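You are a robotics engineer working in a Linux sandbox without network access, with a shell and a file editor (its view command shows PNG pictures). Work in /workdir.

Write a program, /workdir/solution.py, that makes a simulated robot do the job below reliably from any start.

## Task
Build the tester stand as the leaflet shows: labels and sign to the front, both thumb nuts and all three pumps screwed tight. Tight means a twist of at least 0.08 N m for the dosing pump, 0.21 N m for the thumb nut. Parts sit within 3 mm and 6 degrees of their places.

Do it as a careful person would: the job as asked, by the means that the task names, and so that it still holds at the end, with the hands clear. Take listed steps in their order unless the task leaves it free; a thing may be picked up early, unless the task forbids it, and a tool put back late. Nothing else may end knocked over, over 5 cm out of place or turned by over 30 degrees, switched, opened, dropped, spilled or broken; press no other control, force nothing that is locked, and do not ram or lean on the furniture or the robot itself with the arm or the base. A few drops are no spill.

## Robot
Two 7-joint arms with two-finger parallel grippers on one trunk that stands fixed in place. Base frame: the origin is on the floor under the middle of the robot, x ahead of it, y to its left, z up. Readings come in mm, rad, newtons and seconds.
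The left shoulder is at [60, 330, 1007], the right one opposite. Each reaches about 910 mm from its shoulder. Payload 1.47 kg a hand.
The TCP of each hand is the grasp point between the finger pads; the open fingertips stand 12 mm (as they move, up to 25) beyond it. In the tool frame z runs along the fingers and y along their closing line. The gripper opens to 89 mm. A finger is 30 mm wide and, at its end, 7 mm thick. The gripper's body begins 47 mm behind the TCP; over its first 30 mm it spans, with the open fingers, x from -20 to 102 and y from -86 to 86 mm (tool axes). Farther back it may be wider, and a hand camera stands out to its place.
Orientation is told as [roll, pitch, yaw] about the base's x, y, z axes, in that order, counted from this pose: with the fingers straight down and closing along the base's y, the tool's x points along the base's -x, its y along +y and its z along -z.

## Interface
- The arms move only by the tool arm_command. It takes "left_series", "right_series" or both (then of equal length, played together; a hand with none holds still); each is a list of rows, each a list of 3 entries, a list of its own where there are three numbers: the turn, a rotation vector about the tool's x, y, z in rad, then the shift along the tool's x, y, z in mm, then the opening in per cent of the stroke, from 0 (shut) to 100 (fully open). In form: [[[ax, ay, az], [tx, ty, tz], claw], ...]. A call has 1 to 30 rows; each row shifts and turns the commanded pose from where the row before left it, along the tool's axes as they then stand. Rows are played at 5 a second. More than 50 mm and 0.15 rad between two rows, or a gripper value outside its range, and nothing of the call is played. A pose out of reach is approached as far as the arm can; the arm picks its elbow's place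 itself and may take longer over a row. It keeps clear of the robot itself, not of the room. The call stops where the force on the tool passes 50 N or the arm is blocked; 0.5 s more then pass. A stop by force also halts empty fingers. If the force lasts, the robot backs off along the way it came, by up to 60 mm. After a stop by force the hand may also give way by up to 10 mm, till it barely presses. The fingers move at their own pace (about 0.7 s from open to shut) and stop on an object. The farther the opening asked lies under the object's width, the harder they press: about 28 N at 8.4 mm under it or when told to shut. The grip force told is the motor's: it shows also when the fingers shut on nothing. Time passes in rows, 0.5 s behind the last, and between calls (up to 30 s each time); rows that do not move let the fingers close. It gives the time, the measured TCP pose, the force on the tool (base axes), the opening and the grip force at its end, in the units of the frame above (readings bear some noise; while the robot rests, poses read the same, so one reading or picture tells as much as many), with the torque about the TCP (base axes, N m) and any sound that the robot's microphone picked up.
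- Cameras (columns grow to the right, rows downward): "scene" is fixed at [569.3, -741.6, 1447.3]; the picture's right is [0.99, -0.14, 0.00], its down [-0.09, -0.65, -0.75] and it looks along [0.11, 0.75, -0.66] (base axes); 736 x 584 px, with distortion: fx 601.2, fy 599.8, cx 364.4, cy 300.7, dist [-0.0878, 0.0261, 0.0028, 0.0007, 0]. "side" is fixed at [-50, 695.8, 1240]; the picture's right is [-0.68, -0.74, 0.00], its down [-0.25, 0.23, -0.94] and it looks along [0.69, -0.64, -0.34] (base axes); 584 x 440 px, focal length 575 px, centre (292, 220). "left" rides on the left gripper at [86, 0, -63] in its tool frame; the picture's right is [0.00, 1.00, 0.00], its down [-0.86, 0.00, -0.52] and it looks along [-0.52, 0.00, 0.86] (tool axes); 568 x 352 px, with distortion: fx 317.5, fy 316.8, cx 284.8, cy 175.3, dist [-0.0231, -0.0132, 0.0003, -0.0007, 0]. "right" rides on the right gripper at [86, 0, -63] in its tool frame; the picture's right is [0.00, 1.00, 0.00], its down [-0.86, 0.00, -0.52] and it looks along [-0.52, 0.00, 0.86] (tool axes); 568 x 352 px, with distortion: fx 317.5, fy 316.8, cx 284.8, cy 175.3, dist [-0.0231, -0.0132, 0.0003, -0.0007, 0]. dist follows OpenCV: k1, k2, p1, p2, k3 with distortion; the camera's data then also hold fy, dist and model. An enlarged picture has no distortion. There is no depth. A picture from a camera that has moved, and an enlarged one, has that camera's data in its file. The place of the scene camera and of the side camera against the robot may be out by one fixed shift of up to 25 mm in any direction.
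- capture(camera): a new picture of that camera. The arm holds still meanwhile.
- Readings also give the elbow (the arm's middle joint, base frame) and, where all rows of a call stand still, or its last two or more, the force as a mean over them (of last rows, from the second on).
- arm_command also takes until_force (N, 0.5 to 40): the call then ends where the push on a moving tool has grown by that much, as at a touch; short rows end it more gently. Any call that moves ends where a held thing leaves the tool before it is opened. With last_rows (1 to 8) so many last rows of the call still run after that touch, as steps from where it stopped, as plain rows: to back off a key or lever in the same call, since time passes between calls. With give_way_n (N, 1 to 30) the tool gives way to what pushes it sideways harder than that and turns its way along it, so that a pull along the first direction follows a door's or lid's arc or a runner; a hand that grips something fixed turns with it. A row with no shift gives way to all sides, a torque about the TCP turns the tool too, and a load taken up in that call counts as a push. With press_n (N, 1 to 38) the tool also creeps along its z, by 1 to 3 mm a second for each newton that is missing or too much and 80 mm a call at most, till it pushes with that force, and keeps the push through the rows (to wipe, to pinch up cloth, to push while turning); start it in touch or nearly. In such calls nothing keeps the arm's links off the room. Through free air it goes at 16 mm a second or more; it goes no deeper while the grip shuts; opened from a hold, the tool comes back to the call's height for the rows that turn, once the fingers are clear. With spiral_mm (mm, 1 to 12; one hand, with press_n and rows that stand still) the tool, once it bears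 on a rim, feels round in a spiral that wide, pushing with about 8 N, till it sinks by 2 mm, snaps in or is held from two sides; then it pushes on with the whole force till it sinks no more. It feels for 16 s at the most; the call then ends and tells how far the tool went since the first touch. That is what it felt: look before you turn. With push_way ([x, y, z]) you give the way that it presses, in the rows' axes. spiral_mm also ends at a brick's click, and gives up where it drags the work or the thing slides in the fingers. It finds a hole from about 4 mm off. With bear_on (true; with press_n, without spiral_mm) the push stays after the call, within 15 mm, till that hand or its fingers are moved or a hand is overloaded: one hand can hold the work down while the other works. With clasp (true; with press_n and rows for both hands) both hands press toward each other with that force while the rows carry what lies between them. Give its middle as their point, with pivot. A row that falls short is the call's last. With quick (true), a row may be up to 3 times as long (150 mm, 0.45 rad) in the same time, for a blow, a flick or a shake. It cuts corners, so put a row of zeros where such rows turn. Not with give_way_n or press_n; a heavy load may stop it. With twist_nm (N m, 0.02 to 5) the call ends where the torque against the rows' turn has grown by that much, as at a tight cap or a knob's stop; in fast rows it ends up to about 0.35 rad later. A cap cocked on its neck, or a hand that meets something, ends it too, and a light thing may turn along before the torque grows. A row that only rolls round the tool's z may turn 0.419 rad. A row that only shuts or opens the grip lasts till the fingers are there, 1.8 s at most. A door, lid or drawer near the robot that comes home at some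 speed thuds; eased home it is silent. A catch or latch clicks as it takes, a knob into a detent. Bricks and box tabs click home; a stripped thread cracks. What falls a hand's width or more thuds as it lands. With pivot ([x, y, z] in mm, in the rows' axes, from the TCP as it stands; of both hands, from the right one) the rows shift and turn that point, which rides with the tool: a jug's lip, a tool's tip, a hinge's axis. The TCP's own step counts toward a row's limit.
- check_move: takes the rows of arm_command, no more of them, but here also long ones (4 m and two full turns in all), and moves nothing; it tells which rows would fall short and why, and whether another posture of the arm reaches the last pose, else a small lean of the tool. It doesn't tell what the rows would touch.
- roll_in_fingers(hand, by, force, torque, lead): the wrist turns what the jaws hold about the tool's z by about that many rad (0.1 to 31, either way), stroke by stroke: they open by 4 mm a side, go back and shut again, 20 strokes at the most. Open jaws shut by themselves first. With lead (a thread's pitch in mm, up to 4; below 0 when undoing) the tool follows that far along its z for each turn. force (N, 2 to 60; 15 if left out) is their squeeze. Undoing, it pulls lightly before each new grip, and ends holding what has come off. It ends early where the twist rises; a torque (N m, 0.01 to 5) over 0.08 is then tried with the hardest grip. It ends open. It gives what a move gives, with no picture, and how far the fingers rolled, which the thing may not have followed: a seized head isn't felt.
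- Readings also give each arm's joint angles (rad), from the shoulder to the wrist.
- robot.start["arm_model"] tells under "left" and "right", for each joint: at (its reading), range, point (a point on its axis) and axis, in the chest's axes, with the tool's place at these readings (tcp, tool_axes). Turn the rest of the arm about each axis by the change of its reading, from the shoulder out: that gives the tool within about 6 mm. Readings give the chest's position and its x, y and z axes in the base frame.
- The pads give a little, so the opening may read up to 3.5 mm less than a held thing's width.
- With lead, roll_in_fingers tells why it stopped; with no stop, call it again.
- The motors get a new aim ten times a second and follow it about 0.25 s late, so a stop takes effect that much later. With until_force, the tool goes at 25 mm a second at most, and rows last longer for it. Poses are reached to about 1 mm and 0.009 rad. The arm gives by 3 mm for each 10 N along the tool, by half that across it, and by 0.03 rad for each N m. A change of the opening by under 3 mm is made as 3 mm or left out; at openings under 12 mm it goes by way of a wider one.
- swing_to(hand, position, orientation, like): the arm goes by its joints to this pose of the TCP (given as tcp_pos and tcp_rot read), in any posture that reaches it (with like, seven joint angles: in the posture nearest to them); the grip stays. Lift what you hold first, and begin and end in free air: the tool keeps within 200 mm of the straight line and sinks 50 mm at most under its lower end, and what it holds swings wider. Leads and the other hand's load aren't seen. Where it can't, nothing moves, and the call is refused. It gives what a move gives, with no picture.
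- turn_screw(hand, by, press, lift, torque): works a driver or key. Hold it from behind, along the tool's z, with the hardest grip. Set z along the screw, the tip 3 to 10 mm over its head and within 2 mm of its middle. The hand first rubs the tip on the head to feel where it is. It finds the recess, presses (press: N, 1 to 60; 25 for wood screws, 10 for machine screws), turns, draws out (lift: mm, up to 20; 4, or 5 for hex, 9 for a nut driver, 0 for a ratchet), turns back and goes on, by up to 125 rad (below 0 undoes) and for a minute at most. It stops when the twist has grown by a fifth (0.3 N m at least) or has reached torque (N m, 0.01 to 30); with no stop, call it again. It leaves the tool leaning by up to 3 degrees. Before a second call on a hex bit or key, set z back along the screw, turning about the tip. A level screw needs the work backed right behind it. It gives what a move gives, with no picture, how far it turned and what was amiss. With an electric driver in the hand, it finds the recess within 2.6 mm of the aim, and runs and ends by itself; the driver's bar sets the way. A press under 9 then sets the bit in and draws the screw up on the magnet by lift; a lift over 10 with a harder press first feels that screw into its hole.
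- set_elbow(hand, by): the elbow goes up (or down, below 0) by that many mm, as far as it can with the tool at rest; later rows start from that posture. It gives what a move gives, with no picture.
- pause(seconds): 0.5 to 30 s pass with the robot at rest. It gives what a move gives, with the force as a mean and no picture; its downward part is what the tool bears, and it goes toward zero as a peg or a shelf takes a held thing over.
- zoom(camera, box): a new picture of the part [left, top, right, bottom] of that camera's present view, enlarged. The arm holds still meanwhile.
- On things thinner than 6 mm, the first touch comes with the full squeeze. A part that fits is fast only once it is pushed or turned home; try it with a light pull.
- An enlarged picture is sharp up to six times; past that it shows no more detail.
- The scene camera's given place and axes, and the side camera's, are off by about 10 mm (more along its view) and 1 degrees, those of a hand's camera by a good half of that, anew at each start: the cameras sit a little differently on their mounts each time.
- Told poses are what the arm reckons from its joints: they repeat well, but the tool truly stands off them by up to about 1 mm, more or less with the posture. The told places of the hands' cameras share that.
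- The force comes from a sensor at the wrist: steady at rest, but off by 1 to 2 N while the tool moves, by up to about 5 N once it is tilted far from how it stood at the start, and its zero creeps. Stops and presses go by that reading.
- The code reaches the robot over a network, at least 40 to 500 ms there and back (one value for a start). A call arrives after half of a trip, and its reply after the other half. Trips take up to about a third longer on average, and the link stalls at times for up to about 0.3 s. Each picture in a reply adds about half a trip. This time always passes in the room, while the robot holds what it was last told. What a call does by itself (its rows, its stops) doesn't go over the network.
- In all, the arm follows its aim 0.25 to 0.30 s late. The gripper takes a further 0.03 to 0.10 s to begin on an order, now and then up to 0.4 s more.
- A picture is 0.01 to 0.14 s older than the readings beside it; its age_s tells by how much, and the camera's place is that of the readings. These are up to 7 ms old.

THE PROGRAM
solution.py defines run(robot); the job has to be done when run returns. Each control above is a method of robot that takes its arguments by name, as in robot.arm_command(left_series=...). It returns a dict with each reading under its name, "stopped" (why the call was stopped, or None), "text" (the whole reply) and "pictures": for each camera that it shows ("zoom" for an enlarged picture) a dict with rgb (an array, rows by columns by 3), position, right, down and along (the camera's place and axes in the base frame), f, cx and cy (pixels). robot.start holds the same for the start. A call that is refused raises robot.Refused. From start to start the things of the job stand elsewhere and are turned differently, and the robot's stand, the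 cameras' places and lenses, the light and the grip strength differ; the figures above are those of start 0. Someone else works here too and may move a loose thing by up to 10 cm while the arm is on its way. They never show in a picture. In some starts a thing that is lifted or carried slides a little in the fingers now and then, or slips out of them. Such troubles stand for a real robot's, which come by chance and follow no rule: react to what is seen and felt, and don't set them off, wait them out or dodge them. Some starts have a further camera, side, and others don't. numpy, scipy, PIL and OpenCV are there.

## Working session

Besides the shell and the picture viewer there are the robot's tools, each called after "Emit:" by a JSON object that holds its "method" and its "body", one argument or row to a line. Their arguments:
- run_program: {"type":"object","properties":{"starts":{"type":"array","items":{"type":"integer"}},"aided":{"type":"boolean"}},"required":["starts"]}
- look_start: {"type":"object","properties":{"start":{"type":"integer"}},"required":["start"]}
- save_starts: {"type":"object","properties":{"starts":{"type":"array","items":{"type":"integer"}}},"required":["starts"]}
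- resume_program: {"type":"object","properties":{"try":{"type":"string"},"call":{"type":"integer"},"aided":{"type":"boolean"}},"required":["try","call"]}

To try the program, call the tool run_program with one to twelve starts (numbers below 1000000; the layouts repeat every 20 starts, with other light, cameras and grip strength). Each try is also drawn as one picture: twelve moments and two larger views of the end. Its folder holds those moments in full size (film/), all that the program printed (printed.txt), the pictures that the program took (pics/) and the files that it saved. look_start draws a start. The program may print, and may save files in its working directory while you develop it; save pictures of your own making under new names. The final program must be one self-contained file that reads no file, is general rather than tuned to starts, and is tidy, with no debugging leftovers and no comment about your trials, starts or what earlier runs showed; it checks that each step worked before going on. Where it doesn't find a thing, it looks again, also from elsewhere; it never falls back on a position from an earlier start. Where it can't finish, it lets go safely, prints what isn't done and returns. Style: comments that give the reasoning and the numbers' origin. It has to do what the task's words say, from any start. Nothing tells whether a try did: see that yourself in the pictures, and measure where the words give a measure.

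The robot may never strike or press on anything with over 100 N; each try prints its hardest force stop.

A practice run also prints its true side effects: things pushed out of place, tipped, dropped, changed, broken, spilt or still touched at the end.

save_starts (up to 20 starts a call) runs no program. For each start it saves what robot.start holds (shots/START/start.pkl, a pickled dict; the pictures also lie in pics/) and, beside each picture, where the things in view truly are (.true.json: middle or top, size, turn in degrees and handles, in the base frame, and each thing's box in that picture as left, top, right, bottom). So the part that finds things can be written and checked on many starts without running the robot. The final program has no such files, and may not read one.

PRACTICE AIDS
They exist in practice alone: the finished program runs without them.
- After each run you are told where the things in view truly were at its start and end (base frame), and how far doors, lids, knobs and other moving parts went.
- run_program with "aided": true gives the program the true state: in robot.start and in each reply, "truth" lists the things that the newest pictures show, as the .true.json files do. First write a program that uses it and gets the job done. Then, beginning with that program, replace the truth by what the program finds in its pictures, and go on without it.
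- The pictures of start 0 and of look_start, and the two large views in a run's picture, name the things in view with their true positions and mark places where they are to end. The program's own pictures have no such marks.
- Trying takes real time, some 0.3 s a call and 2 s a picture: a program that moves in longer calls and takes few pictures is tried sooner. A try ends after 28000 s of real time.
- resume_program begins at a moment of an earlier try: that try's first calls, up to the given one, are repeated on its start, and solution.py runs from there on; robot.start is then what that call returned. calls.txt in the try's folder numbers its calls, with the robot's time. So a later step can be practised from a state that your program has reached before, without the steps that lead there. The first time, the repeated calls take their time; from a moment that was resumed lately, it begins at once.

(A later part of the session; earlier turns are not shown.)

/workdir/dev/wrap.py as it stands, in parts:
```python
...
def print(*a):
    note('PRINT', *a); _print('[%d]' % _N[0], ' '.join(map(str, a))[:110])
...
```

```bash
cd /workdir && dev/T 033_start54 470 560 | cut -c1-170 | head -110; cat dev/s4.py dev/com3.py
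```

```text
470 l n=21  (583.9, 150.0, 1019.7; yaw -35.1, tilt 28.8) F[-0.7  0.1 -0.8] w=88.8
471 capt l shot 58
472 l n=21  (478.9, 400.1, 1021.9; yaw 179.9, tilt 0.0) F[-0.3 -0.3 -0.3] w=88.8
   # refine ('dosing pump', (-2.3, -0.2, 31.2; yaw 180.0, tilt 17.4)) 0.62 
   # refine ('dosing pump', (-2.0, -0.2, 31.3; yaw 180.0, tilt 16.2)) 0.61 
   # sight ('dosing pump', (-2.3, -0.2, 31.2; yaw 180.0, tilt 17.4)) None 
473 r n=3  (702.7, 71.0, 969.9; yaw -179.5, tilt 17.7) F[ 0.7  0.7 -0.7] w=30.9
474 r n=2  (701.7, 71.6, 970.2; yaw -179.6, tilt 17.8) F[ 0.8  0.8 -0.5] w=30.9
475 r n=2  (702.7, 70.8, 969.3; yaw -180.0, tilt 17.6) F[ 0.9  1.  -0.3] w=30.9
476 r n=2  (701.7, 72.0, 969.1; yaw -179.5, tilt 17.2) F[ 0.7  1.  -0.4] w=30.9
477 r n=24 {'until_force': 4.0} (703.4, 71.8, 883.7; yaw -179.8, tilt 17.6) F[0.5 1.2 0.1] w=30.9 STOP row 24 (right hand): touch
478 r n=2  (703.2, 71.8, 884.4; yaw -179.8, tilt 17.5) F[ 0.4  1.4 -2.4] w=30.9
479 r n=3 {'until_force': 4.0} (703.1, 71.6, 883.3; yaw -179.8, tilt 17.6) F[ 0.7  0.6 -0.2] w=30.9 STOP row 3 (right hand): touch
   # short dosing pump -0.3
480 r n=3 {'press_n': 4} (703.6, 72.0, 883.3; yaw -179.8, tilt 17.8) F[-1.3 -0.1  5. ] w=30.9
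481 r n=1  (703.4, 72.0, 883.2; yaw -179.8, tilt 17.6) F[ 0.9  0.8 -0.5] w=42.9
482 r n=5  (702.6, 71.5, 947.8; yaw -179.8, tilt 17.6) F[ 0.8  1.1 -0.2] w=42.9
483 r n=26  (595.9, 71.3, 963.8; yaw -0.0, tilt 24.2) F[ 1.1  0.8 -0.9] w=88.8
484 capt r shot 59
   # refine ('dosing pump', (10.8, 71.5, 112.4; yaw 0.0, tilt 0.4)) 0.99 
   # check dosing pump False 0.9 -0.5 (0.8, -0.5, -0.6; yaw 0.0, tilt 0.4)
485 r n=26  (480.4, -400.5, 1019.7; yaw -179.9, tilt 0.5) F[1.1 1.2 0. ] w=88.8
486 l n=11  (710.2, 71.2, 947.7; yaw -179.9, tilt 1.2) F[-0.4 -0.4 -0.5] w=43.2
487 capt l shot 60
488 l n=2  (711.1, 71.6, 923.3; yaw -179.4, tilt 0.2) F[-0.4 -0.6 -0.8] w=43.2
489 l n=13 {'until_force': 4.0} (710.7, 72.1, 879.0; yaw -179.4, tilt 0.4) F[-0.4 -0.2 -0.4] w=43.2
490 l n=1  (710.6, 72.0, 879.0; yaw -179.4, tilt 0.4) F[-0.2 -0.4 -0.4] w=30.3
491 l n=19 {'press_n': 3.5, 'twist_nm': 0.11} (711.1, 71.5, 877.5; yaw -7.3, tilt 0.2) F[-0.9 -0.3  3.8] w=30.3
   # stroke dosing pump (10.4, 72.0, 111.5; yaw 172.1, tilt 0.6) 188 False
492 l n=1  (711.1, 71.5, 877.5; yaw -7.5, tilt 0.3) F[-0.3 -0.4 -0.5] w=42.9
493 l n=4  (710.6, 71.6, 924.4; yaw -7.0, tilt 0.2) F[-0.3 -0.7 -0.8] w=42.9
494 l n=9  (711.5, 71.2, 924.9; yaw 172.4, tilt 0.1) F[-0.4 -0.5 -0.4] w=42.9
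495 l n=2  (710.9, 72.4, 923.6; yaw 172.2, tilt 0.1) F[-0.3 -0.5 -0.6] w=42.9
496 l n=13 {'until_force': 4.0} (710.2, 72.4, 878.0; yaw 172.2, tilt 0.1) F[-0.2 -0.4 -0.6] w=42.9
497 l n=1  (710.2, 72.5, 878.0; yaw 172.2, tilt 0.2) F[-0.3 -0.4 -0.7] w=30.3
498 l n=18 {'press_n': 3.5, 'twist_nm': 0.11} (711.4, 72.3, 876.2; yaw -6.9, tilt 0.3) F[-1.2  0.   3.9] w=30.3
   # stroke dosing pump (10.0, 72.8, 109.6; yaw -7.0, tilt 0.2) 367 False
499 l n=1  (711.4, 72.4, 876.2; yaw -7.1, tilt 0.3) F[-0.2 -0.4 -0.5] w=42.9
500 l n=4  (710.8, 72.6, 923.6; yaw -7.1, tilt 0.3) F[-0.5 -0.3 -0.9] w=42.9
501 l n=9  (710.5, 72.4, 923.7; yaw 173.7, tilt 0.2) F[-0.2 -0.2 -0.6] w=42.9
502 l n=2  (711.0, 71.5, 923.9; yaw 173.1, tilt 0.3) F[-0.4 -0.1 -0.3] w=42.9
503 l n=13 {'until_force': 4.0} (711.3, 71.8, 878.5; yaw 173.1, tilt 0.1) F[-0.3 -0.4 -0.4] w=42.9
504 l n=1  (711.3, 71.7, 878.8; yaw 173.1, tilt 0.2) F[-0.2 -0.5 -0.5] w=30.3
505 l n=18 {'press_n': 3.5, 'twist_nm': 0.11} (710.4, 71.8, 877.5; yaw -6.9, tilt 0.1) F[-1.4  0.1  2.1] w=30.3
   # stroke dosing pump (10.1, 71.7, 108.9; yaw 173.0, tilt 0.2) 547 False
506 l n=1  (711.2, 71.8, 874.8; yaw -6.9, tilt 0.1) F[-0.2 -0.2 -0.6] w=42.9
507 l n=4  (710.6, 71.5, 924.7; yaw -6.9, tilt 0.1) F[-0.4 -0.1 -0.7] w=42.9
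508 l n=9  (711.4, 71.7, 925.5; yaw 173.3, tilt 0.3) F[ 0.  -0.5 -0.1] w=42.9
509 l n=2  (710.6, 72.2, 923.2; yaw 173.2, tilt 0.3) F[-0.2 -0.1 -0.4] w=42.9
510 l n=13 {'until_force': 4.0} (710.6, 72.3, 878.9; yaw 173.1, tilt 0.4) F[-0.5 -0.4 -0.7] w=42.9
511 l n=1  (710.6, 72.5, 878.9; yaw 173.1, tilt 0.5) F[-0.4 -0.5 -0.1] w=30.3
512 l n=18 {'press_n': 3.5, 'twist_nm': 0.11} (711.0, 71.9, 876.8; yaw -6.4, tilt 0.3) F[ 0.   0.  -0.2] w=30.3 STOP row 18 (left hand): the torque grew by the amount ask
513 l n=2  (711.1, 71.9, 876.8; yaw -8.4, tilt 0.3) F[-0.5 -0.2 -0.3] w=30.3
514 l n=2  (711.1, 72.0, 876.8; yaw -10.6, tilt 0.3) F[-0.5 -0.2 -0.6] w=30.3
515 l n=2  (711.1, 72.0, 876.7; yaw -12.8, tilt 0.2) F[-0.3 -0.3 -0.3] w=30.3
516 l n=2  (711.1, 72.0, 876.7; yaw -15.2, tilt 0.2) F[-0.7 -0.2 -0.5] w=30.3
517 l n=2  (711.1, 72.0, 876.7; yaw -17.3, tilt 0.2) F[-0.5 -0.1 -0.4] w=30.3
518 l n=2  (711.1, 72.0, 876.7; yaw -19.5, tilt 0.2) F[-0.4 -0.2 -0.6] w=30.9
519 l n=2  (711.2, 72.0, 876.7; yaw -21.7, tilt 0.3) F[-0.4 -0.8 -0.6] w=30.9
   # stroke dosing pump (10.5, 72.7, 106.2; yaw -21.8, tilt 0.5) 382 True
520 l n=1  (711.2, 72.0, 876.7; yaw -22.2, tilt 0.3) F[-0.1 -0.3 -0.8] w=43.5
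521 l n=5  (709.9, 71.2, 946.1; yaw -22.2, tilt 0.9) F[-0.6  0.  -0.4] w=43.5
   # TIGHT dosing pump turned 382 yaw -22
522 l n=30  (705.6, 73.5, 945.3; yaw -36.7, tilt 2.2) F[-0.5  0.  -0.3] w=88.8 | left hand out of reach, approached as far as the arm can: row 3 (row 3: joint 7 at its en
523 l n=21  (702.1, 75.9, 946.4; yaw -37.7, tilt 2.2) F[-0.8 -0.4 -0.5] w=88.8 | left hand out of reach, approached as far as the arm can: row 1 (row 1: joint 7 at its en
524 l n=30  (702.0, 76.7, 945.6; yaw -38.2, tilt 2.3) F[-0.4 -0.3 -0.5] w=88.8 | left hand out of reach, approached as far as the arm can: row 1 (row 1: joint 7 at its en
525 l n=20  (699.6, 79.4, 946.2; yaw -39.0, tilt 2.4) F[-0.5 -0.2 -0.3] w=88.8 | left hand out of reach, approached as far as the arm can: row 1 (row 1: joint 7 at its en
526 l n=20  (698.6, 80.9, 946.0; yaw -39.4, tilt 2.3) F[-0.3 -0.3 -0.3] w=88.8 | left hand out of reach, approached as far as the arm can: row 1 (row 1: joint 7 at its en
527 l n=30  (697.1, 81.0, 946.2; yaw -40.0, tilt 2.9) F[-0.3 -0.3 -0.4] w=88.8 | left hand out of reach, approached as far as the arm can: row 1 (row 1: joint 7 at its en
528 l n=20  (696.4, 81.5, 946.1; yaw -40.0, tilt 2.9) F[ 0.  -0.1 -0.6] w=88.8 | left hand out of reach, approached as far as the arm can: row 1 (row 1: joint 7 at its en
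   # refine ('base', (591.4, -109.6, 741.8; yaw -31.9, tilt 0.0)) 0.0 
   # PRINT trouble: the stand can't be made out
529 l n=30  (696.7, 82.8, 946.3; yaw -40.4, tilt 2.8) F[-0.4 -0.1 -0.4] w=88.8 | left hand out of reach, approached as far as the arm can: row 1 (row 1: joint 7 at its en
530 l n=20  (694.8, 84.1, 945.9; yaw -40.5, tilt 2.8) F[-0.3 -0.3 -0.4] w=88.8 | left hand out of reach, approached as far as the arm can: row 1 (row 1: joint 7 at its en
531 l n=30  (694.9, 84.2, 946.0; yaw -40.5, tilt 2.8) F[-0.5 -0.3 -0.4] w=88.8 | left hand out of reach, approached as far as the arm can: row 1 (row 1: joint 7 at its en
532 l n=20  (693.9, 85.1, 946.1; yaw -41.0, tilt 2.8) F[-0.2 -0.2 -0.4] w=88.8 | left hand out of reach, approached as far as the arm can: row 1 (row 1: joint 7 at its en
533 l n=20  (693.0, 86.4, 946.0; yaw -41.5, tilt 2.8) F[-0.2 -0.3 -0.5] w=88.8 | left hand out of reach, approached as far as the arm can: row 1 (row 1: joint 7 at its en
534 l n=30  (693.0, 86.3, 946.1; yaw -41.5, tilt 2.8) F[-0.2 -0.2 -0.5] w=88.8 | left hand out of reach, approached as far as the arm can: row 1 (row 1: joint 7 at its en
535 l n=20  (691.8, 87.7, 946.1; yaw -41.5, tilt 2.8) F[-0.5 -0.1 -0.5] w=88.8 | left hand out of reach, approached as far as the arm can: row 1 (row 1: joint 7 at its en
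   # refine ('base', (591.4, -109.6, 741.8; yaw -31.9, tilt 0.0)) 0.0 
   # PRINT trouble: the stand can't be made out
536 l n=30  (691.9, 87.8, 946.2; yaw -41.5, tilt 2.8) F[-0.3 -0.1 -0.6] w=88.8 | left hand out of reach, approached as far as the arm can: row 1 (row 1: joint 7 at its en
537 l n=20  (691.3, 89.9, 946.0; yaw -42.0, tilt 3.0) F[-0.6 -0.1 -0.4] w=88.8 | left hand out of reach, approached as far as the arm can: row 1 (row 1: joint 7 at its en
538 l n=30  (691.4, 90.2, 946.1; yaw -41.9, tilt 3.0) F[-0.4 -0.1 -0.4] w=88.8 | left hand out of reach, approached as far as the arm can: row 1 (row 1: joint 7 at its en
539 l n=20  (690.5, 92.6, 946.3; yaw -41.9, tilt 3.0) F[-0.6 -0.4 -0.3] w=88.8 | left hand out of reach, approached as far as the arm can: row 1 (row 1: joint 7 at its en
540 l n=20  (689.8, 94.6, 945.8; yaw -42.0, tilt 3.0) F[-0.6 -0.3 -0.6] w=88.8 | left hand out of reach, approached as far as the arm can: row 1 (row 1: joint 7 at its en
541 l n=30  (689.9, 94.7, 945.9; yaw -42.0, tilt 3.0) F[-0.2 -0.4 -0.5] w=88.8 | left hand out of reach, approached as far as the arm can: row 1 (row 1: joint 7 at its en
542 l n=20  (688.9, 96.3, 945.5; yaw -42.4, tilt 3.1) F[-0.2 -0.2 -0.3] w=88.8 | left hand out of reach, approached as far as the arm can: row 1 (row 1: joint 7 at its en
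   # refine ('base', (591.4, -109.6, 741.8; yaw -31.9, tilt 0.0)) 0.0 
   # PRINT trouble: the stand can't be made out
543 l n=20  (688.9, 96.5, 945.5; yaw -42.4, tilt 3.1) F[-0.2 -0.3 -0.3] w=88.8 | left hand out of reach, approached as far as the arm can: row 1 (row 1: joint 7 at its en
544 l n=20  (688.9, 96.5, 945.4; yaw -42.4, tilt 3.1) F[-0.3 -0.1 -0.5] w=88.8 | left hand out of reach, approached as far as the arm can: row 1 (row 1: joint 7 at its en
545 l n=20  (688.9, 96.5, 945.5; yaw -42.4, tilt 3.1) F[-0.3 -0.4 -0.3] w=88.8 | left hand out of reach, approached as far as the arm can: row 1 (row 1: joint 7 at its en
546 l n=20  (688.9, 96.5, 945.5; yaw -42.4, tilt 3.1) F[-0.2 -0.3 -0.5] w=88.8 | left hand out of reach, approached as far as the arm can: row 1 (row 1: joint 7 at its en
547 l n=20  (688.9, 96.5, 945.5; yaw -42.4, tilt 3.1) F[-0.5 -0.3 -0.5] w=88.8 | left hand out of reach, approached as far as the arm can: row 1 (row 1: joint 7 at its en
548 l n=20  (688.9, 96.5, 945.4; yaw -42.4, tilt 3.1) F[-0.5 -0.3 -0.5] w=88.8 | left hand out of reach, approached as far as the arm can: row 1 (row 1: joint 7 at its en
549 l n=20  (688.9, 96.5, 945.5; yaw -42.4, tilt 3.1) F[-0.3 -0.3 -0.5] w=88.8 | left hand out of reach, approached as far as the arm can: row 1 (row 1: joint 7 at its en
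   # refine ('base', (591.4, -109.6, 741.8; yaw -31.9, tilt 0.0)) 0.0 
   # PRINT trouble: the stand can't be made out
550 l n=20  (688.9, 96.5, 945.5; yaw -42.4, tilt 3.1) F[-0.3 -0.3 -0.4] w=88.8 | left hand out of reach, approached as far as the arm can: row 1 (row 1: joint 7 at its en
551 l n=20  (688.9, 96.5, 945.5; yaw -42.4, tilt 3.1) F[-0.3 -0.3 -0.3] w=88.8 | left hand out of reach, approached as far as the arm can: row 1 (row 1: joint 7 at its en
552 l n=20  (688.9, 96.5, 945.5; yaw -42.4, tilt 3.1) F[-0.3 -0.1 -0.5] w=88.8 | left hand out of reach, approached as far as the arm can: row 1 (row 1: joint 7 at its en
553 l n=20  (688.9, 96.5, 945.5; yaw -42.4, tilt 3.1) F[-0.3 -0.1 -0.3] w=88.8 | left hand out of reach, approached as far as the arm can: row 1 (row 1: joint 7 at its en
554 l n=20  (688.9, 96.5, 945.5; yaw -42.4, tilt 3.1) F[-0.5 -0.2 -0.3] w=88.8 | left hand out of reach, approached as far as the arm can: row 1 (row 1: joint 7 at its en
555 l n=20  (688.9, 96.5, 945.5; yaw -42.4, tilt 3.1) F[-0.5 -0.3 -0.4] w=88.8 | left hand out of reach, approached as far as the arm can: row 1 (row 1: joint 7 at its en
556 l n=20  (688.9, 96.5, 945.5; yaw -42.4, tilt 3.1) F[-0.5  0.  -0.2] w=88.8 | left hand out of reach, approached as far as the arm can: row 1 (row 1: joint 7 at its en
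   # refine ('base', (591.4, -109.6, 741.8; yaw -31.9, tilt 0.0)) 0.0 
   # PRINT trouble: the stand can't be made out
   # Traceback (most recent call last):
  File "solution.py", line 1713, in run
exec(open('dev/com3.py').read())
run=sys.argv[1]; w=sys.argv[2]=='w'; show(run,[int(a) for a in sys.argv[3:]],wires=w,cols=2 if len(sys.argv)<8 else 3,size=(852,528) if len(sys.argv)<8 else (640,397))
exec(open('/workdir/dev/com2.py').read())
def note(*a): print(*a)
class FakeRobot:
    start=pickle.load(open('/workdir/shots/0/start.pkl','rb'))
def setstate(job,st):
    H={h.name:h for h in job.hands}; H['base']=job.base; H[None]=None
    for h,(p,R,w,o,mp,mR,pk) in zip(job.hands,st['hands']):
        h.pose=Pose(p,R); h.width=w; h.opening=o; h.mount=Pose(mp,mR); h.load=None
    for q,(pose,who,lost,lab) in zip([job.base]+job.parts,st['parts']):
        q.pose=None if pose is None else Pose(*pose); q.holder=H[who]; q.lost=lost
        if lab is not None: q.label.drawn=lab
        if who in('left','right'): H[who].load=q
    job.bench=st['bench']
    for h,o in zip(job.hands,st.get('offs',[np.zeros(3)]*2)): h.shoulder=h.shoulder+o-h.offset; h.offset=o
    job.parked={h for h,x in zip(job.hands,st['hands']) if x[6]}
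    if st['fix']:
        keep=[(q,q.pose) for q in job.parts]
        for q in job.parts: q.pose=Pose(np.random.rand(3))
        job.set_fixtures()
        for q,p in keep: q.pose=p
        for f,p in zip(job.fixtures,st['fix']): f.pose=Pose(*p)
_C={}
def logof(run):
    if run not in _C: _C[run]=pickle.load(open(f'/workdir/runs/{run}/log.pkl','rb'))
    return _C[run]
def at(run,i):
    """job and shot at shot i"""
    L,CK=logof(run); n,hn,st,pic,tr=L[i]; job=Job(FakeRobot); setstate(job,st)
    return job,Shot(pic,job.hands[hn=='right'])
def show(run,ids,out='pics/m.png',cols=2,wires=True,size=(852,528)):
    ims=[]
    for i in ids:
        j,s=at(run,i); ims.append(wire(s,[t for t in j.things() if t.tone is not None] if wires else [],sc=2))
    mont(ims,out,cols=cols,labels=list(ids),flip=False,size=size)
```

```bash
cd /workdir && grep -h "short dosing" runs/033_*/trace.txt runs/032_*/trace.txt | awk '{print $NF}' | tr '\n' ' '; echo; for r in runs/033_*; do echo $r $(grep -h "short dosing\|TIGHT dosing" $r/trace.txt | sed 's/.*pump//' | tr '\n' ';'); done; grep -n "joint 7\|STOP" runs/033_start56/trace.txt | grep -v "torque grew\|as much as" | cut -c1-330 | head -20
```

```text
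-0.4 7.6 -0.1 0.7 -0.3 -0.7 0.7 -0.4 -0.6 -0.2 -0.4 -0.5 0.0 0.2 -1.0 -0.1 0.5 -0.0 -0.4 -0.4 -0.1 5.0 3.8 3.7 4.2 4.3 -0.3 0.1 -0.3 0.3 -0.0 -0.2 4.4 -0.7 -0.0 -0.5 -0.3 -0.6 -0.7 0.1 0.2 -0.3 4.9 -0.7 -0.1 4.2 -0.2 
runs/033_start47 -0.4; turned 725 yaw -5; 7.6; -0.1; turned 712 yaw 8; 0.7; turned 743 yaw -23;
runs/033_start48 -0.3; turned 726 yaw -6; -0.7; turned 717 yaw 3; 0.7; turned 725 yaw -5;
runs/033_start49 -0.4; turned 723 yaw -3; -0.6; turned 720 yaw 0; -0.2; turned 726 yaw -6;
runs/033_start50
runs/033_start51 -0.4; turned 725 yaw -5; -0.5; turned 717 yaw 3; 0.0; turned 722 yaw -2;
runs/033_start52 0.2; turned 724 yaw -4; -1.0; turned 717 yaw 3; -0.1; turned 725 yaw -5;
runs/033_start53 0.5; turned 726 yaw -6; -0.0; turned 717 yaw 3; -0.4; turned 722 yaw -2;
runs/033_start54 -0.4; turned 729 yaw -10; -0.1; turned 716 yaw 3; 5.0; 3.8; 3.7; 4.2; 4.3; -0.3; turned 382 yaw -22;
runs/033_start55 0.1; turned 728 yaw -7; -0.3; turned 713 yaw 7; 0.3; turned 725 yaw -5;
runs/033_start56
runs/033_start57 -0.0; turned 726 yaw -6; -0.2; turned 718 yaw 2; 4.4; -0.7; turned 726 yaw -6;
runs/033_start58 -0.0; turned 723 yaw -3; -0.5; turned 716 yaw 4; -0.3; turned 727 yaw -7;
727:594 t=1088.6 arm_ r n=19 {'press_n': 3.5, 'twist_nm': 0.2} (708.4, -126.5, 867.5; yaw 7.1, tilt 0.5) F[-4.6 -1.9  2. ] M[0.06 0.16 0.  ] w=27.2 q[0.7 1.0 -0.7 1.0 0.6 1.3 3.1] STOP stopped in row 2 (right hand): the force on the tool passed its limit at 56 N (the readings are from after the | right hand out of reach, approac
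738:599 t=1096.8 arm_ r n=8  (629.5, -127.6, 965.1; yaw -14.1, tilt 15.1) F[ 1.4 -0.3  0.4] M[ 0.    0.21 -0.03] w=38.0 q[1.3 1.6 -2.0 1.6 1.6 1.8 3.1] | right hand out of reach, approached as far as the arm can: row 3 (row 3: joint 7 at its end (1 is at the shoulder); short by 7.0 mm and 0.052 rad)
740:600 t=1098.6 arm_ r n=24  (629.6, -127.2, 964.8; yaw -14.1, tilt 15.0) F[1.1 0.  0.1] M[-0.01  0.16 -0.03] w=88.8 q[1.3 1.6 -2.0 1.6 1.6 1.8 3.1] | right hand out of reach, approached as far as the arm can: row 1 (row 1: joint 7 at its end (1 is at the shoulder); short by 14.0 mm and 0.122 rad)
741:601 t=1099.9 arm_ r n=24  (629.6, -127.2, 964.8; yaw -14.1, tilt 15.0) F[1. 0. 0.] M[-0.01  0.15 -0.03] w=88.8 q[1.3 1.6 -2.0 1.6 1.6 1.8 3.1] | right hand out of reach, approached as far as the arm can: row 1 (row 1: joint 7 at its end (1 is at the shoulder); short by 14.0 mm and 0.122 rad)
742:602 t=1101.1 arm_ r n=24  (629.6, -127.2, 964.8; yaw -14.1, tilt 15.0) F[1.  0.1 0.1] M[-0.02  0.15 -0.03] w=88.8 q[1.3 1.6 -2.0 1.6 1.6 1.8 3.1] | right hand out of reach, approached as far as the arm can: row 1 (row 1: joint 7 at its end (1 is at the shoulder); short by 14.0 mm and 0.122 rad)
743:603 t=1102.3 arm_ r n=24  (629.6, -127.2, 964.8; yaw -14.1, tilt 15.0) F[ 0.9 -0.1  0.1] M[ 0.    0.13 -0.03] w=88.8 q[1.3 1.6 -2.0 1.6 1.6 1.8 3.1] | right hand out of reach, approached as far as the arm can: row 1 (row 1: joint 7 at its end (1 is at the shoulder); short by 14.0 mm and 0.122 rad)
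744:604 t=1103.5 arm_ r n=24  (629.6, -127.2, 964.8; yaw -14.1, tilt 15.0) F[1.1 0.  0. ] M[-0.01  0.16 -0.02] w=88.8 q[1.3 1.6 -2.0 1.6 1.6 1.8 3.1] | right hand out of reach, approached as far as the arm can: row 1 (row 1: joint 7 at its end (1 is at the shoulder); short by 14.0 mm and 0.122 rad)
745:605 t=1104.8 arm_ r n=24  (629.6, -127.2, 964.8; yaw -14.1, tilt 15.0) F[1.  0.1 0. ] M[-0.02  0.15 -0.03] w=88.8 q[1.3 1.6 -2.0 1.6 1.6 1.8 3.1] | right hand out of reach, approached as far as the arm can: row 1 (row 1: joint 7 at its end (1 is at the shoulder); short by 14.0 mm and 0.122 rad)
746:606 t=1106.0 arm_ r n=24  (629.6, -127.2, 964.8; yaw -14.1, tilt 15.0) F[ 0.9 -0.1 -0.1] M[ 0.    0.13 -0.03] w=88.8 q[1.3 1.6 -2.0 1.6 1.6 1.8 3.1] | right hand out of reach, approached as far as the arm can: row 1 (row 1: joint 7 at its end (1 is at the shoulder); short by 14.0 mm and 0.122 rad)
749:607 t=1107.2 arm_ r n=24  (629.6, -127.2, 964.8; yaw -14.1, tilt 15.0) F[ 0.9  0.  -0.1] M[ 0.    0.13 -0.03] w=88.8 q[1.3 1.6 -2.0 1.6 1.6 1.8 3.1] | right hand out of reach, approached as far as the arm can: row 1 (row 1: joint 7 at its end (1 is at the shoulder); short by 14.0 mm and 0.122 rad)
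750:608 t=1108.4 arm_ r n=24  (629.6, -127.2, 964.8; yaw -14.1, tilt 15.0) F[1.1 0.  0. ] M[-0.01  0.16 -0.03] w=88.8 q[1.3 1.6 -2.0 1.6 1.6 1.8 3.1] | right hand out of reach, approached as far as the arm can: row 1 (row 1: joint 7 at its end (1 is at the shoulder); short by 14.0 mm and 0.122 rad)
751:609 t=1109.6 arm_ r n=24  (629.6, -127.2, 964.8; yaw -14.1, tilt 15.0) F[1. 0. 0.] M[-0.01  0.14 -0.02] w=88.8 q[1.3 1.6 -2.0 1.6 1.6 1.8 3.1] | right hand out of reach, approached as far as the arm can: row 1 (row 1: joint 7 at its end (1 is at the shoulder); short by 14.0 mm and 0.122 rad)
752:610 t=1110.8 arm_ r n=24  (629.6, -127.2, 964.8; yaw -14.1, tilt 15.0) F[ 1.1 -0.1  0. ] M[ 0.    0.15 -0.02] w=88.8 q[1.3 1.6 -2.0 1.6 1.6 1.8 3.1] | right hand out of reach, approached as far as the arm can: row 1 (row 1: joint 7 at its end (1 is at the shoulder); short by 14.0 mm and 0.122 rad)
753:611 t=1112.0 arm_ r n=24  (629.6, -127.2, 964.8; yaw -14.1, tilt 15.0) F[ 1.  -0.1  0. ] M[ 0.    0.15 -0.03] w=88.8 q[1.3 1.6 -2.0 1.6 1.6 1.8 3.1] | right hand out of reach, approached as far as the arm can: row 1 (row 1: joint 7 at its end (1 is at the shoulder); short by 14.0 mm and 0.122 rad)
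754:612 t=1113.2 arm_ r n=24  (629.6, -127.2, 964.8; yaw -14.1, tilt 15.0) F[ 1.   0.  -0.1] M[-0.02  0.14 -0.03] w=88.8 q[1.3 1.6 -2.0 1.6 1.6 1.8 3.1] | right hand out of reach, approached as far as the arm can: row 1 (row 1: joint 7 at its end (1 is at the shoulder); short by 14.0 mm and 0.122 rad)
755:613 t=1114.5 arm_ r n=24  (629.6, -127.2, 964.8; yaw -14.1, tilt 15.0) F[1. 0. 0.] M[ 0.    0.15 -0.03] w=88.8 q[1.3 1.6 -2.0 1.6 1.6 1.8 3.1] | right hand out of reach, approached as far as the arm can: row 1 (row 1: joint 7 at its end (1 is at the shoulder); short by 14.0 mm and 0.122 rad)
758:614 t=1115.7 arm_ r n=24  (629.6, -127.2, 964.8; yaw -14.1, tilt 15.0) F[ 1.   0.  -0.1] M[-0.01  0.15 -0.02] w=88.8 q[1.3 1.6 -2.0 1.6 1.6 1.8 3.1] | right hand out of reach, approached as far as the arm can: row 1 (row 1: joint 7 at its end (1 is at the shoulder); short by 14.0 mm and 0.122 rad)
759:615 t=1116.9 arm_ r n=24  (629.6, -127.2, 964.8; yaw -14.1, tilt 15.0) F[ 1.   0.  -0.2] M[-0.01  0.14 -0.03] w=88.8 q[1.3 1.6 -2.0 1.6 1.6 1.8 3.1] | right hand out of reach, approached as far as the arm can: row 1 (row 1: joint 7 at its end (1 is at the shoulder); short by 14.0 mm and 0.122 rad)
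760:616 t=1118.2 arm_ r n=24  (629.6, -127.2, 964.8; yaw -14.1, tilt 15.0) F[ 1.   0.  -0.1] M[-0.02  0.14 -0.03] w=88.8 q[1.3 1.6 -2.0 1.6 1.6 1.8 3.1] | right hand out of reach, approached as far as the arm can: row 1 (row 1: joint 7 at its end (1 is at the shoulder); short by 14.0 mm and 0.122 rad)
761:617 t=1119.3 arm_ r n=24  (629.6, -127.2, 964.8; yaw -14.1, tilt 15.0) F[0.9 0.  0. ] M[-0.01  0.13 -0.02] w=88.8 q[1.3 1.6 -2.0 1.6 1.6 1.8 3.1] | right hand out of reach, approached as far as the arm can: row 1 (row 1: joint 7 at its end (1 is at the shoulder); short by 14.0 mm and 0.122 rad)
```

```bash
cd /workdir && for r in runs/033_*; do echo $r $(grep -h "short thumb\|short .* bottle\|short lock\|short drip\|fingers shut" $r/trace.txt | sed 's/ *# short //; s/ bottle//; s/thumb //; s/locking //; s/drip //; s/.*PRINT trouble: the//' | tr '\n' ';'); done; ls runs/033_start54; grep -n "short thumb nut 1" -B3 runs/033_start56/trace.txt | cut -c1-150 | head -20; grep -n "left the tool" -B3 runs/0[23]*/trace.txt | cut -c1-260 | sed 's/ q\[[^]]*\]//; s/ M\[[^]]*\]//'
```

```text
runs/033_start47 tray 0.2;orange -0.4;green -0.5;yellow -0.5;plate 0.7;nut 1.3;nut 0.7;
runs/033_start48 tray -1.0;orange -0.3;green -0.5;yellow -0.3;plate 1.0;nut 0.7;nut 12.6;nut 0.5;
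runs/033_start49 tray -1.5;orange -0.3;green -0.8;yellow -0.5;plate 0.7; fingers shut to 14.4 mm on the nut;nut 0.2;nut 0.3;
runs/033_start50 tray -0.4;orange 0.4;green 0.7;yellow -0.4; fingers shut to 35.9 mm on the plate; fingers shut to 35.9 mm on the plate;
runs/033_start51 tray -1.9;orange -0.5;green -0.9;yellow -0.4;plate 0.8; fingers shut to 14.8 mm on the nut;nut 0.3;nut 0.6;
runs/033_start52 tray -0.5;orange -0.1;green -0.9;yellow 0.3; fingers shut to 36.0 mm on the plate;plate 1.8;nut -0.1;nut 0.3;
runs/033_start53 tray -0.0;orange 0.7;green -0.5;yellow -0.1;plate 0.7;nut 1.4;nut 13.7;nut 0.7;
runs/033_start54 tray -0.0;orange 4.9;orange 0.8;green -1.2;yellow -0.4;plate 1.2;nut -0.3;nut 12.4;nut 0.7;
runs/033_start55 tray -0.5;orange -0.2;green -2.2;yellow -1.0;plate 1.1;nut 0.3;nut 6.9;nut 0.5;
runs/033_start56 tray 0.1;orange -0.6;green -1.2;yellow -0.3;plate 0.1;nut 12.9;nut 12.6;nut 13.5;nut 0.5;
runs/033_start57 tray 0.1;orange 0.6;green 0.6;yellow -0.2;plate 1.3;nut 1.4;nut 0.4;
runs/033_start58 tray -0.6;orange -0.7;green -0.5;yellow -0.4;plate 1.1;nut 0.3;nut 1.0;
calls.txt
film
film.png
log.pkl
pics
printed.txt
solution.py
trace.txt
227-131 t=309.0 arm_ r n=8 {'until_force': 4.0} (709.3, -125.9, 891.4; yaw 180.0, tilt 0.2) F[-0.9 -0.2  0.1] M[0.02 0.08 0.  ] w=26.0 q[0.5 0.9 -0.4 
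228-132 t=310.4 arm_ r n=2  (710.0, -125.9, 893.7; yaw 180.0, tilt 0.0) F[ 0.3 -0.1 -0.3] M[ 0.02  0.05 -0.01] w=26.0 q[0.5 0.9 -0.4 1.0 0.3 1.3 0.2]
229-133 t=312.1 arm_ r n=10 {'until_force': 4.0} (710.2, -125.9, 891.8; yaw 180.0, tilt 0.0) F[0.5 0.  0.5] M[ 0.01  0.06 -0.01] w=26.0 q[0.5 0.9 -0.4
230:   # short thumb nut 12.9
--
247-144 t=334.7 arm_ r n=8 {'until_force': 4.0} (709.3, -126.4, 891.0; yaw 180.0, tilt 0.1) F[-0.5  0.   0.1] M[ 0.03  0.08 -0.01] w=26.0 q[0.5 0.9 -0
248-145 t=336.1 arm_ r n=2  (709.7, -126.7, 893.1; yaw -180.0, tilt 0.0) F[ 0.2 -0.2 -0.3] M[ 0.04  0.04 -0.01] w=26.0 q[0.5 0.9 -0.4 1.0 0.3 1.3 0.2]
249-146 t=337.8 arm_ r n=10 {'until_force': 4.0} (709.6, -126.6, 890.9; yaw -180.0, tilt 0.0) F[-0.2  0.1  0.4] M[ 0.    0.04 -0.01] w=26.0 q[0.5 0.9 
250:   # short thumb nut 12.6
--
267-157 t=360.7 arm_ r n=9 {'until_force': 4.0} (709.7, -126.6, 891.7; yaw 180.0, tilt 0.5) F[-0.2 -0.5  0.6] M[0.08 0.09 0.  ] w=26.0 q[0.5 0.9 -0.4 
268-158 t=362.1 arm_ r n=2  (709.7, -126.5, 893.4; yaw 180.0, tilt 0.5) F[ 0.3 -0.4 -0.5] M[ 0.08  0.04 -0.01] w=26.0 q[0.5 0.9 -0.4 1.0 0.3 1.3 0.2]
269-159 t=363.8 arm_ r n=11 {'until_force': 4.0} (709.5, -126.6, 891.4; yaw 180.0, tilt 0.5) F[-0.1 -0.3  0.2] M[0.02 0.09 0.  ] w=26.0 q[0.5 0.9 -0.4
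270:   # short thumb nut 13.5
runs/029_start41/trace.txt-112-57 t=136.0 arm_ r n=15 {'until_force': 4.0} (571.3, 144.3, 816.5; yaw -110.7, tilt 15.8) F[0.1 0.3 0.2] w=54.8
runs/029_start41/trace.txt-113-58 t=137.3 arm_ r n=1  (571.5, 144.3, 817.0; yaw -110.7, tilt 15.9) F[0.3 0.2 0.7] w=42.8
runs/029_start41/trace.txt-114-59 t=139.0 arm_ r n=5  (572.7, 144.6, 847.8; yaw -110.6, tilt 16.2) F[ 0.   0.1 -1.6] w=42.8
runs/029_start41/trace.txt:115:60 t=140.5 arm_ r n=14  (600.5, 99.4, 873.3; yaw -106.3, tilt 16.0) F[0.  0.3 0.4] w=30.8 STOP stopped in row 4 (right hand): the held thing left the tool; the commanded pose is now the measured one
runs/029_start41/trace.txt:116:   # PRINT trouble: the right hand stopped: stopped in row 4 (right hand): the held thing left the tool; the commanded pose is now the measured one
--
runs/033_start50/trace.txt-192-110 t=238.1 arm_ l n=15 {'until_force': 4.0} (686.1, 339.3, 775.4; yaw 89.9, tilt 20.1) F[-0.1  0.  -0.2] w=60.0
runs/033_start50/trace.txt-193-111 t=239.3 arm_ l n=1  (686.0, 339.4, 775.6; yaw 89.9, tilt 20.1) F[0.  0.3 0.1] w=48.1
runs/033_start50/trace.txt-194-112 t=242.1 arm_ l n=10 {'until_force': 12.0} (685.5, 338.7, 810.4; yaw 89.9, tilt 19.7) F[ 0.   0.1 -1.9] w=48.1
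runs/033_start50/trace.txt:195:113 t=244.9 arm_ l n=22  (650.8, 241.5, 903.7; yaw 90.1, tilt 19.7) F[-0.4  0.5  0.1] w=35.9 STOP stopped in row 9 (left hand): the held thing left the tool; the commanded pos
runs/033_start50/trace.txt:196:   # PRINT trouble: the left hand stopped: stopped in row 9 (left hand): the held thing left the tool; the commanded pose is now the measured one
--
runs/033_start52/trace.txt-195-108 t=242.6 arm_ l n=15 {'until_force': 4.0} (685.8, 338.0, 775.9; yaw 90.0, tilt 19.9) F[-0.1 -0.1  0.1] w=60.1
runs/033_start52/trace.txt-196-109 t=244.0 arm_ l n=1  (685.8, 338.0, 776.0; yaw 90.0, tilt 19.9) F[-0.3  0.2  0.4] w=48.0
runs/033_start52/trace.txt-197-110 t=246.8 arm_ l n=10 {'until_force': 12.0} (685.0, 338.0, 810.0; yaw 89.6, tilt 20.2) F[ 0.   0.  -1.7] w=48.0
runs/033_start52/trace.txt:198:111 t=249.8 arm_ l n=21  (650.5, 192.7, 903.1; yaw 90.1, tilt 19.9) F[0.1 0.2 0. ] w=36.0 STOP stopped in row 11 (left hand): the held thing left the tool; the commanded pose 
runs/033_start52/trace.txt:199:   # PRINT trouble: the left hand stopped: stopped in row 11 (left hand): the held thing left the tool; the commanded pose is now the measured one
--
runs/033_start52/trace.txt-230-129 t=285.7 arm_ l n=15 {'until_force': 4.0} (644.3, 169.7, 775.8; yaw 88.1, tilt 19.9) F[ 0.  -0.1  0.1] w=60.1
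runs/033_start52/trace.txt-231-130 t=286.9 arm_ l n=1  (644.3, 169.8, 775.9; yaw 88.0, tilt 19.9) F[-0.1 -0.1  0.2] w=48.0
runs/033_start52/trace.txt-232-131 t=289.6 arm_ l n=10 {'until_force': 12.0} (644.3, 171.0, 810.9; yaw 87.6, tilt 20.2) F[ 0.  -0.2 -1.5] w=47.7
runs/033_start52/trace.txt:233:132 t=291.4 arm_ l n=14  (643.6, 170.5, 897.1; yaw 87.6, tilt 20.0) F[0.  0.  0.1] w=36.0 STOP stopped in row 4 (left hand): the held thing left the tool; the commanded pose is n
runs/033_start52/trace.txt:234:   # PRINT trouble: the left hand stopped: stopped in row 4 (left hand): the held thing left the tool; the commanded pose is now the measured one
```

```bash
cd /workdir && ls -t dev | head -8; cat $(ls -t dev/x*.py | head -1); cat dev/ed.py; cat runs/039_start49/printed.txt | head -60
```

```text
T
x4.py
wrap.py
c1.py
a1.py
l2.py
l1.py
res.py
def experiment(job):
    h=job.hands[0]; R=h.robot
    def tr():
        r=R._r.capture(camera='scene')['truth']
        r=r['things'] if isinstance(r,dict) else r
        return [t for t in r if 'sign' in t['name']][0]['centre'][0]
    h.load=None; h.set_opening(24)
    up=Pose((756.5,57.7,939.6),hand_axes(90,-50)); X=lambda d:up.shifted(EX*d)
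    for s in (1,-1):
        out=[]
        for end in (-2,-1.5,-1,-.5,0,.5,1)*2:
            h.move(X(-s*17),step=3.0); h.move(X(0),step=5.0); h.move(X(s*(10+end)),step=1.0); x=s*(h.pose(h.foot())[0]-756.5)-10
            h.move(X(0),step=3.0); R.pause(seconds=3); out.append('%.1f:%d'%(x,round(tr()-757)))
        _print(s,*out)
    mid=Pose((756.5,0,754)); G=Pose((0,57.7,939.6-754),hand_axes(90,-50))
    for yaw in (-2,2,-1.2,1.2):
        out=[]
        for dx in (0,.7,-.7,1.3,-1.3,0,.7,-.7):
            h.move(mid@Pose((dx,0,0))@G@Pose(R=G.R.T@rz(yaw)@G.R)); h.set_opening(-8)
            h.set_opening(24); R.pause(seconds=3); out.append(round(tr()-757))
        _print('skew',yaw,out)
def sub(p,*pairs):
    p='/workdir/'+p; s=open(p).read()
    for a,b in zip(pairs[::2],pairs[1::2]):
        assert s.count(a)==1,(p,a,s.count(a)); s=s.replace(a,b)
    open(p,'w').write(s)
def cut(p,a,b,new):
    p='/workdir/'+p; s=open(p).read(); assert s.count(a)==1,(a,s.count(a)); i=s.index(a); j=s.index(b,i+1) if b else len(s)
    open(p,'w').write(s[:i]+new+s[j:])
1 -2.2:-5 -1.4:4 -0.6:0 -0.9:5 1.0:4 0.8:0 1.1:4 -1.7:4 -1.3:0 -1.2:0 -0.2:0 -0.1:0 0.7:5 1.1:4
-1 -2.6:0 -1.2:-5 -1.6:0 -0.9:-5 -0.5:0 0.4:-2 0.3:-5 -2.6:0 -1.7:0 -1.1:-5 -0.7:2 0.1:-5 0.6:-5 1.1:-5
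skew -2 [-5, 0, 3, -5, -5, -2, 4, -5]
skew 2 [4, 5, 4, -4, 4, 1, -5, -5]
skew -1.2 [-5, -5, -1, 0, -1, 0, 5, -5]
skew 1.2 [5, -5, -5, -5, 0, 4, -5, -5]
calls 270 shots 0 wall 645
```

```bash
cd /workdir && cat > solution.py <<'EOF'
import numpy as np
from scipy.spatial.transform import Rotation
def run(robot):
    s=robot.start
    r=robot.pause(seconds=0.5)
    hn='left' if r['left_width']<60 else 'right'
    R=Rotation.from_euler('xyz',r[hn+'_tcp_rot']).as_matrix()@np.diag([-1.,1,-1])
    w=r[hn+'_width']; claw=100*max(w-11.5,0)/88.8
    print(hn,r[hn+'_tcp_pos'],w,r['clock'])
    r=robot.arm_command(**{hn+'_series':[[[0,0,0],[0,0,0],claw]]*3},press_n=6,spiral_mm=3,push_way=(R.T@[0,0,-1.]).tolist())
    print(r[hn+'_tcp_pos'],r[hn+'_wrist_force'],r[hn+'_width'],r['clock'],r['stopped'])
    print([l for l in r['text'].split('\n') if 'spiral' in l or 'sank' in l or 'felt' in l])
    r=robot.pause(seconds=0.5)
    print(r[hn+'_tcp_pos'],r[hn+'_wrist_force'])
EOF
dev/T 033_start54 50 62 | cut -c1-150
```

```text
50 r n=1  (563.1, 217.5, 820.1; yaw -72.1, tilt 16.2) F[ 0.4 -0.2  0.8] w=42.9
51 r n=9 {'until_force': 12.0} (562.5, 216.2, 850.8; yaw -72.1, tilt 16.2) F[ 0.2 -0.2 -1.1] w=42.9
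52 r n=16  (710.8, -76.9, 877.6; yaw -90.0, tilt 15.8) F[ 0.2 -0.7 -1.7] w=42.9
53 capt r shot 15
   # refine ('orange bottle', (-17.2, -0.0, 79.4; yaw -90.0, tilt 15.6)) 1.0 
   # sight ('orange bottle', (-17.2, -0.0, 79.4; yaw -90.0, tilt 15.6)) None 
54 r n=3  (709.3, -77.5, 859.6; yaw -89.8, tilt 15.8) F[ 0.3 -0.3 -1.2] w=42.9
55 r n=2  (710.6, -77.0, 860.1; yaw -89.8, tilt 15.8) F[ 0.  -0.2 -1.1] w=42.9
56 r n=8 {'until_force': 4.0} (711.0, -76.3, 840.6; yaw -89.9, tilt 15.2) F[ 0.2 -0.6  0.1] w=42.9 STOP row 8 (right hand): touch
57 r n=2  (710.7, -76.4, 842.2; yaw -89.9, tilt 15.2) F[ 0.2 -0.3 -1.2] w=42.9
58 r n=7 {'until_force': 4.0} (711.1, -76.5, 840.4; yaw -89.8, tilt 15.4) F[ 0.5 -0.8  0.5] w=42.9 STOP row 4 (right hand): touch
59 r n=4 {'until_force': 9} (711.0, -77.3, 840.0; yaw -89.9, tilt 16.1) F[-0.1 -1.   6.8] w=42.9
   # short orange bottle 4.9
   # PRINT trouble: the orange bottle stopped 4.9 mm above its seat
60 r n=4  (709.6, -77.3, 866.0; yaw -89.9, tilt 15.6) F[ 0.2 -0.6 -0.7] w=42.9
61 r n=2  (710.6, -76.9, 877.7; yaw -90.0, tilt 15.8) F[ 0.5 -0.2 -1.1] w=42.9
62 capt r shot 16
```

Emit:
{"method": "resume_program", "body": {
  "try": "033_start56",
  "call": 133
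}}

```text
start 56: the program ran to its end; ended at 321 s after 3 calls; force stops 0; side effects: ts nut1 is still touched; picture: runs/040_start56/film.png
truly, at the start (base frame, mm): tester bottle middle [578.0, 288.0, 792.0], turned -100.0 degrees; tester bottle middle [595.0, 357.0, 792.0], turned -98.0 degrees; tester bottle middle [583.0, 154.0, 792.0], turned -88.0 degrees; locking plate middle [685.0, 330.0, 758.0], turned -90.0 degrees; drip tray middle [680.0, -269.0, 749.0], turned -89.0 degrees; tester sign middle [770.0, 290.0, 841.0], turned -90.0 degrees; dosing pump middle [748.0, -230.0, 812.0], turned -90.0 degrees; dosing pump middle [748.0, -300.0, 812.0], turned -90.0 degrees; dosing pump middle [748.0, -370.0, 812.0], turned -90.0 degrees; thumb nut middle [541.0, -176.0, 748.0], turned -105.0 degrees; thumb nut middle [581.0, -315.0, 748.0], turned -68.0 degrees; tester stand base middle [700.0, 0.0, 801.0], turned -90.0 degrees
truly, at the end (base frame, mm): tester bottle middle [710.0, 72.0, 806.0], turned -90.0 degrees; tester bottle middle [710.0, 0.0, 806.0], turned -90.0 degrees; tester bottle middle [710.0, -72.0, 806.0], turned -90.0 degrees; locking plate middle [710.0, -1.0, 839.0], turned -90.0 degrees; drip tray middle [659.0, 0.0, 763.0], turned -91.0 degrees; tester sign middle [772.0, 290.0, 841.0], turned -90.0 degrees; dosing pump middle [748.0, -230.0, 812.0], turned -90.0 degrees; dosing pump middle [748.0, -300.0, 812.0], turned -90.0 degrees; dosing pump middle [748.0, -370.0, 812.0], turned -90.0 degrees; thumb nut middle [541.0, -176.0, 748.0], turned -105.0 degrees; thumb nut middle [710.0, -126.0, 858.0], turned -67.0 degrees; tester stand base middle [700.0, 0.0, 801.0], turned -90.0 degrees; leaflet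 middle [997.0, -101.0, 873.0], turned -80.0 degrees
right [710.1, -126.2, 891.9] 26.0 313.6
[708.2, -126.3, 878.1] [1.5, -0.9, 0.6] 26.0 319.6 stopped in row 3 (right hand): it sank and bears again, or is held from two sides; the commanded pose is now the measured one
['stopped in row 3 (right hand): it sank and bears again, or is held from two sides; the commanded pose is now the measured one']
[708.2, -126.2, 878.1] [1.4, 0.0, 0.3]
```

Emit:
{"method": "resume_program", "body": {
  "try": "033_start54",
  "call": 58
}}

```text
start 54: the program ran to its end; ended at 163 s after 3 calls; force stops 0; side effects: ts bottle orange is still touched; picture: runs/041_start54/film.png
truly, at the start (base frame, mm): tester bottle middle [592.0, 315.0, 792.0], turned -90.0 degrees; tester bottle middle [554.0, 395.0, 792.0], turned -131.0 degrees; tester bottle middle [561.0, 223.0, 792.0], turned -71.0 degrees; locking plate middle [685.0, 330.0, 758.0], turned -90.0 degrees; drip tray middle [653.0, -332.0, 749.0], turned -94.0 degrees; tester sign middle [770.0, 290.0, 841.0], turned -90.0 degrees; dosing pump middle [748.0, -230.0, 812.0], turned -90.0 degrees; dosing pump middle [748.0, -300.0, 812.0], turned -90.0 degrees; dosing pump middle [748.0, -370.0, 812.0], turned -90.0 degrees; thumb nut middle [589.0, -239.0, 748.0], turned -58.0 degrees; thumb nut middle [538.0, -299.0, 748.0], turned -91.0 degrees
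truly, at the end (base frame, mm): tester bottle middle [592.0, 315.0, 792.0], turned -90.0 degrees; tester bottle middle [554.0, 395.0, 792.0], turned -131.0 degrees; tester bottle middle [711.0, -72.0, 806.0], turned -90.0 degrees; locking plate middle [685.0, 330.0, 758.0], turned -90.0 degrees; drip tray middle [659.0, 1.0, 763.0], turned -90.0 degrees; tester sign middle [770.0, 290.0, 841.0], turned -90.0 degrees; dosing pump middle [748.0, -230.0, 812.0], turned -90.0 degrees; dosing pump middle [748.0, -300.0, 812.0], turned -90.0 degrees; dosing pump middle [748.0, -370.0, 812.0], turned -90.0 degrees; thumb nut middle [589.0, -239.0, 748.0], turned -58.0 degrees; thumb nut middle [538.0, -299.0, 748.0], turned -91.0 degrees; tester stand base middle [700.0, 0.0, 801.0], turned -90.0 degrees; leaflet middle [985.0, 123.0, 873.0], turned -70.0 degrees
right [710.9, -76.6, 840.2] 42.9 144.4
[711.1, -77.7, 840.2] [-1.0, -1.3, 4.5] 42.9 161.9 None
[]
[711.1, -77.8, 840.2] [-2.3, -1.4, 5.4]
```

Emit:
{"method": "resume_program", "body": {
  "try": "033_start54",
  "call": 415
}}

```text
start 54: the program ran to its end; ended at 931 s after 3 calls; force stops 0; side effects: none; picture: runs/042_start54/film.png
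truly, at the start (base frame, mm): tester bottle middle [592.0, 315.0, 792.0], turned -90.0 degrees; tester bottle middle [554.0, 395.0, 792.0], turned -131.0 degrees; tester bottle middle [561.0, 223.0, 792.0], turned -71.0 degrees; locking plate middle [685.0, 330.0, 758.0], turned -90.0 degrees; drip tray middle [653.0, -332.0, 749.0], turned -94.0 degrees; tester sign middle [770.0, 290.0, 841.0], turned -90.0 degrees; dosing pump middle [748.0, -230.0, 812.0], turned -90.0 degrees; dosing pump middle [748.0, -300.0, 812.0], turned -90.0 degrees; dosing pump middle [748.0, -370.0, 812.0], turned -90.0 degrees; thumb nut middle [589.0, -239.0, 748.0], turned -58.0 degrees; thumb nut middle [538.0, -299.0, 748.0], turned -91.0 degrees
truly, at the end (base frame, mm): tester bottle middle [715.0, 66.0, 806.0], turned -90.0 degrees; tester bottle middle [715.0, -6.0, 806.0], turned -90.0 degrees; tester bottle middle [716.0, -78.0, 806.0], turned -90.0 degrees; locking plate middle [685.0, 330.0, 758.0], turned -90.0 degrees; drip tray middle [665.0, -6.0, 763.0], turned -89.0 degrees; tester sign middle [772.0, 290.0, 841.0], turned -90.0 degrees; dosing pump middle [750.0, -230.0, 812.0], turned -90.0 degrees; dosing pump middle [748.0, -300.0, 812.0], turned -90.0 degrees; dosing pump middle [751.0, -367.0, 812.0], turned -107.0 degrees; thumb nut middle [589.0, -239.0, 748.0], turned -58.0 degrees; thumb nut middle [716.0, -133.0, 850.0], turned -107.0 degrees; tester stand base middle [705.0, -7.0, 801.0], turned -90.0 degrees
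right [722.9, -609.6, 816.4] 18.9 908.6
[722.3, -607.9, 766.4] [1.6, 1.2, 5.1] 7.5 929.5 None
[]
[722.3, -607.9, 766.3] [1.6, 1.4, 5.1]
```

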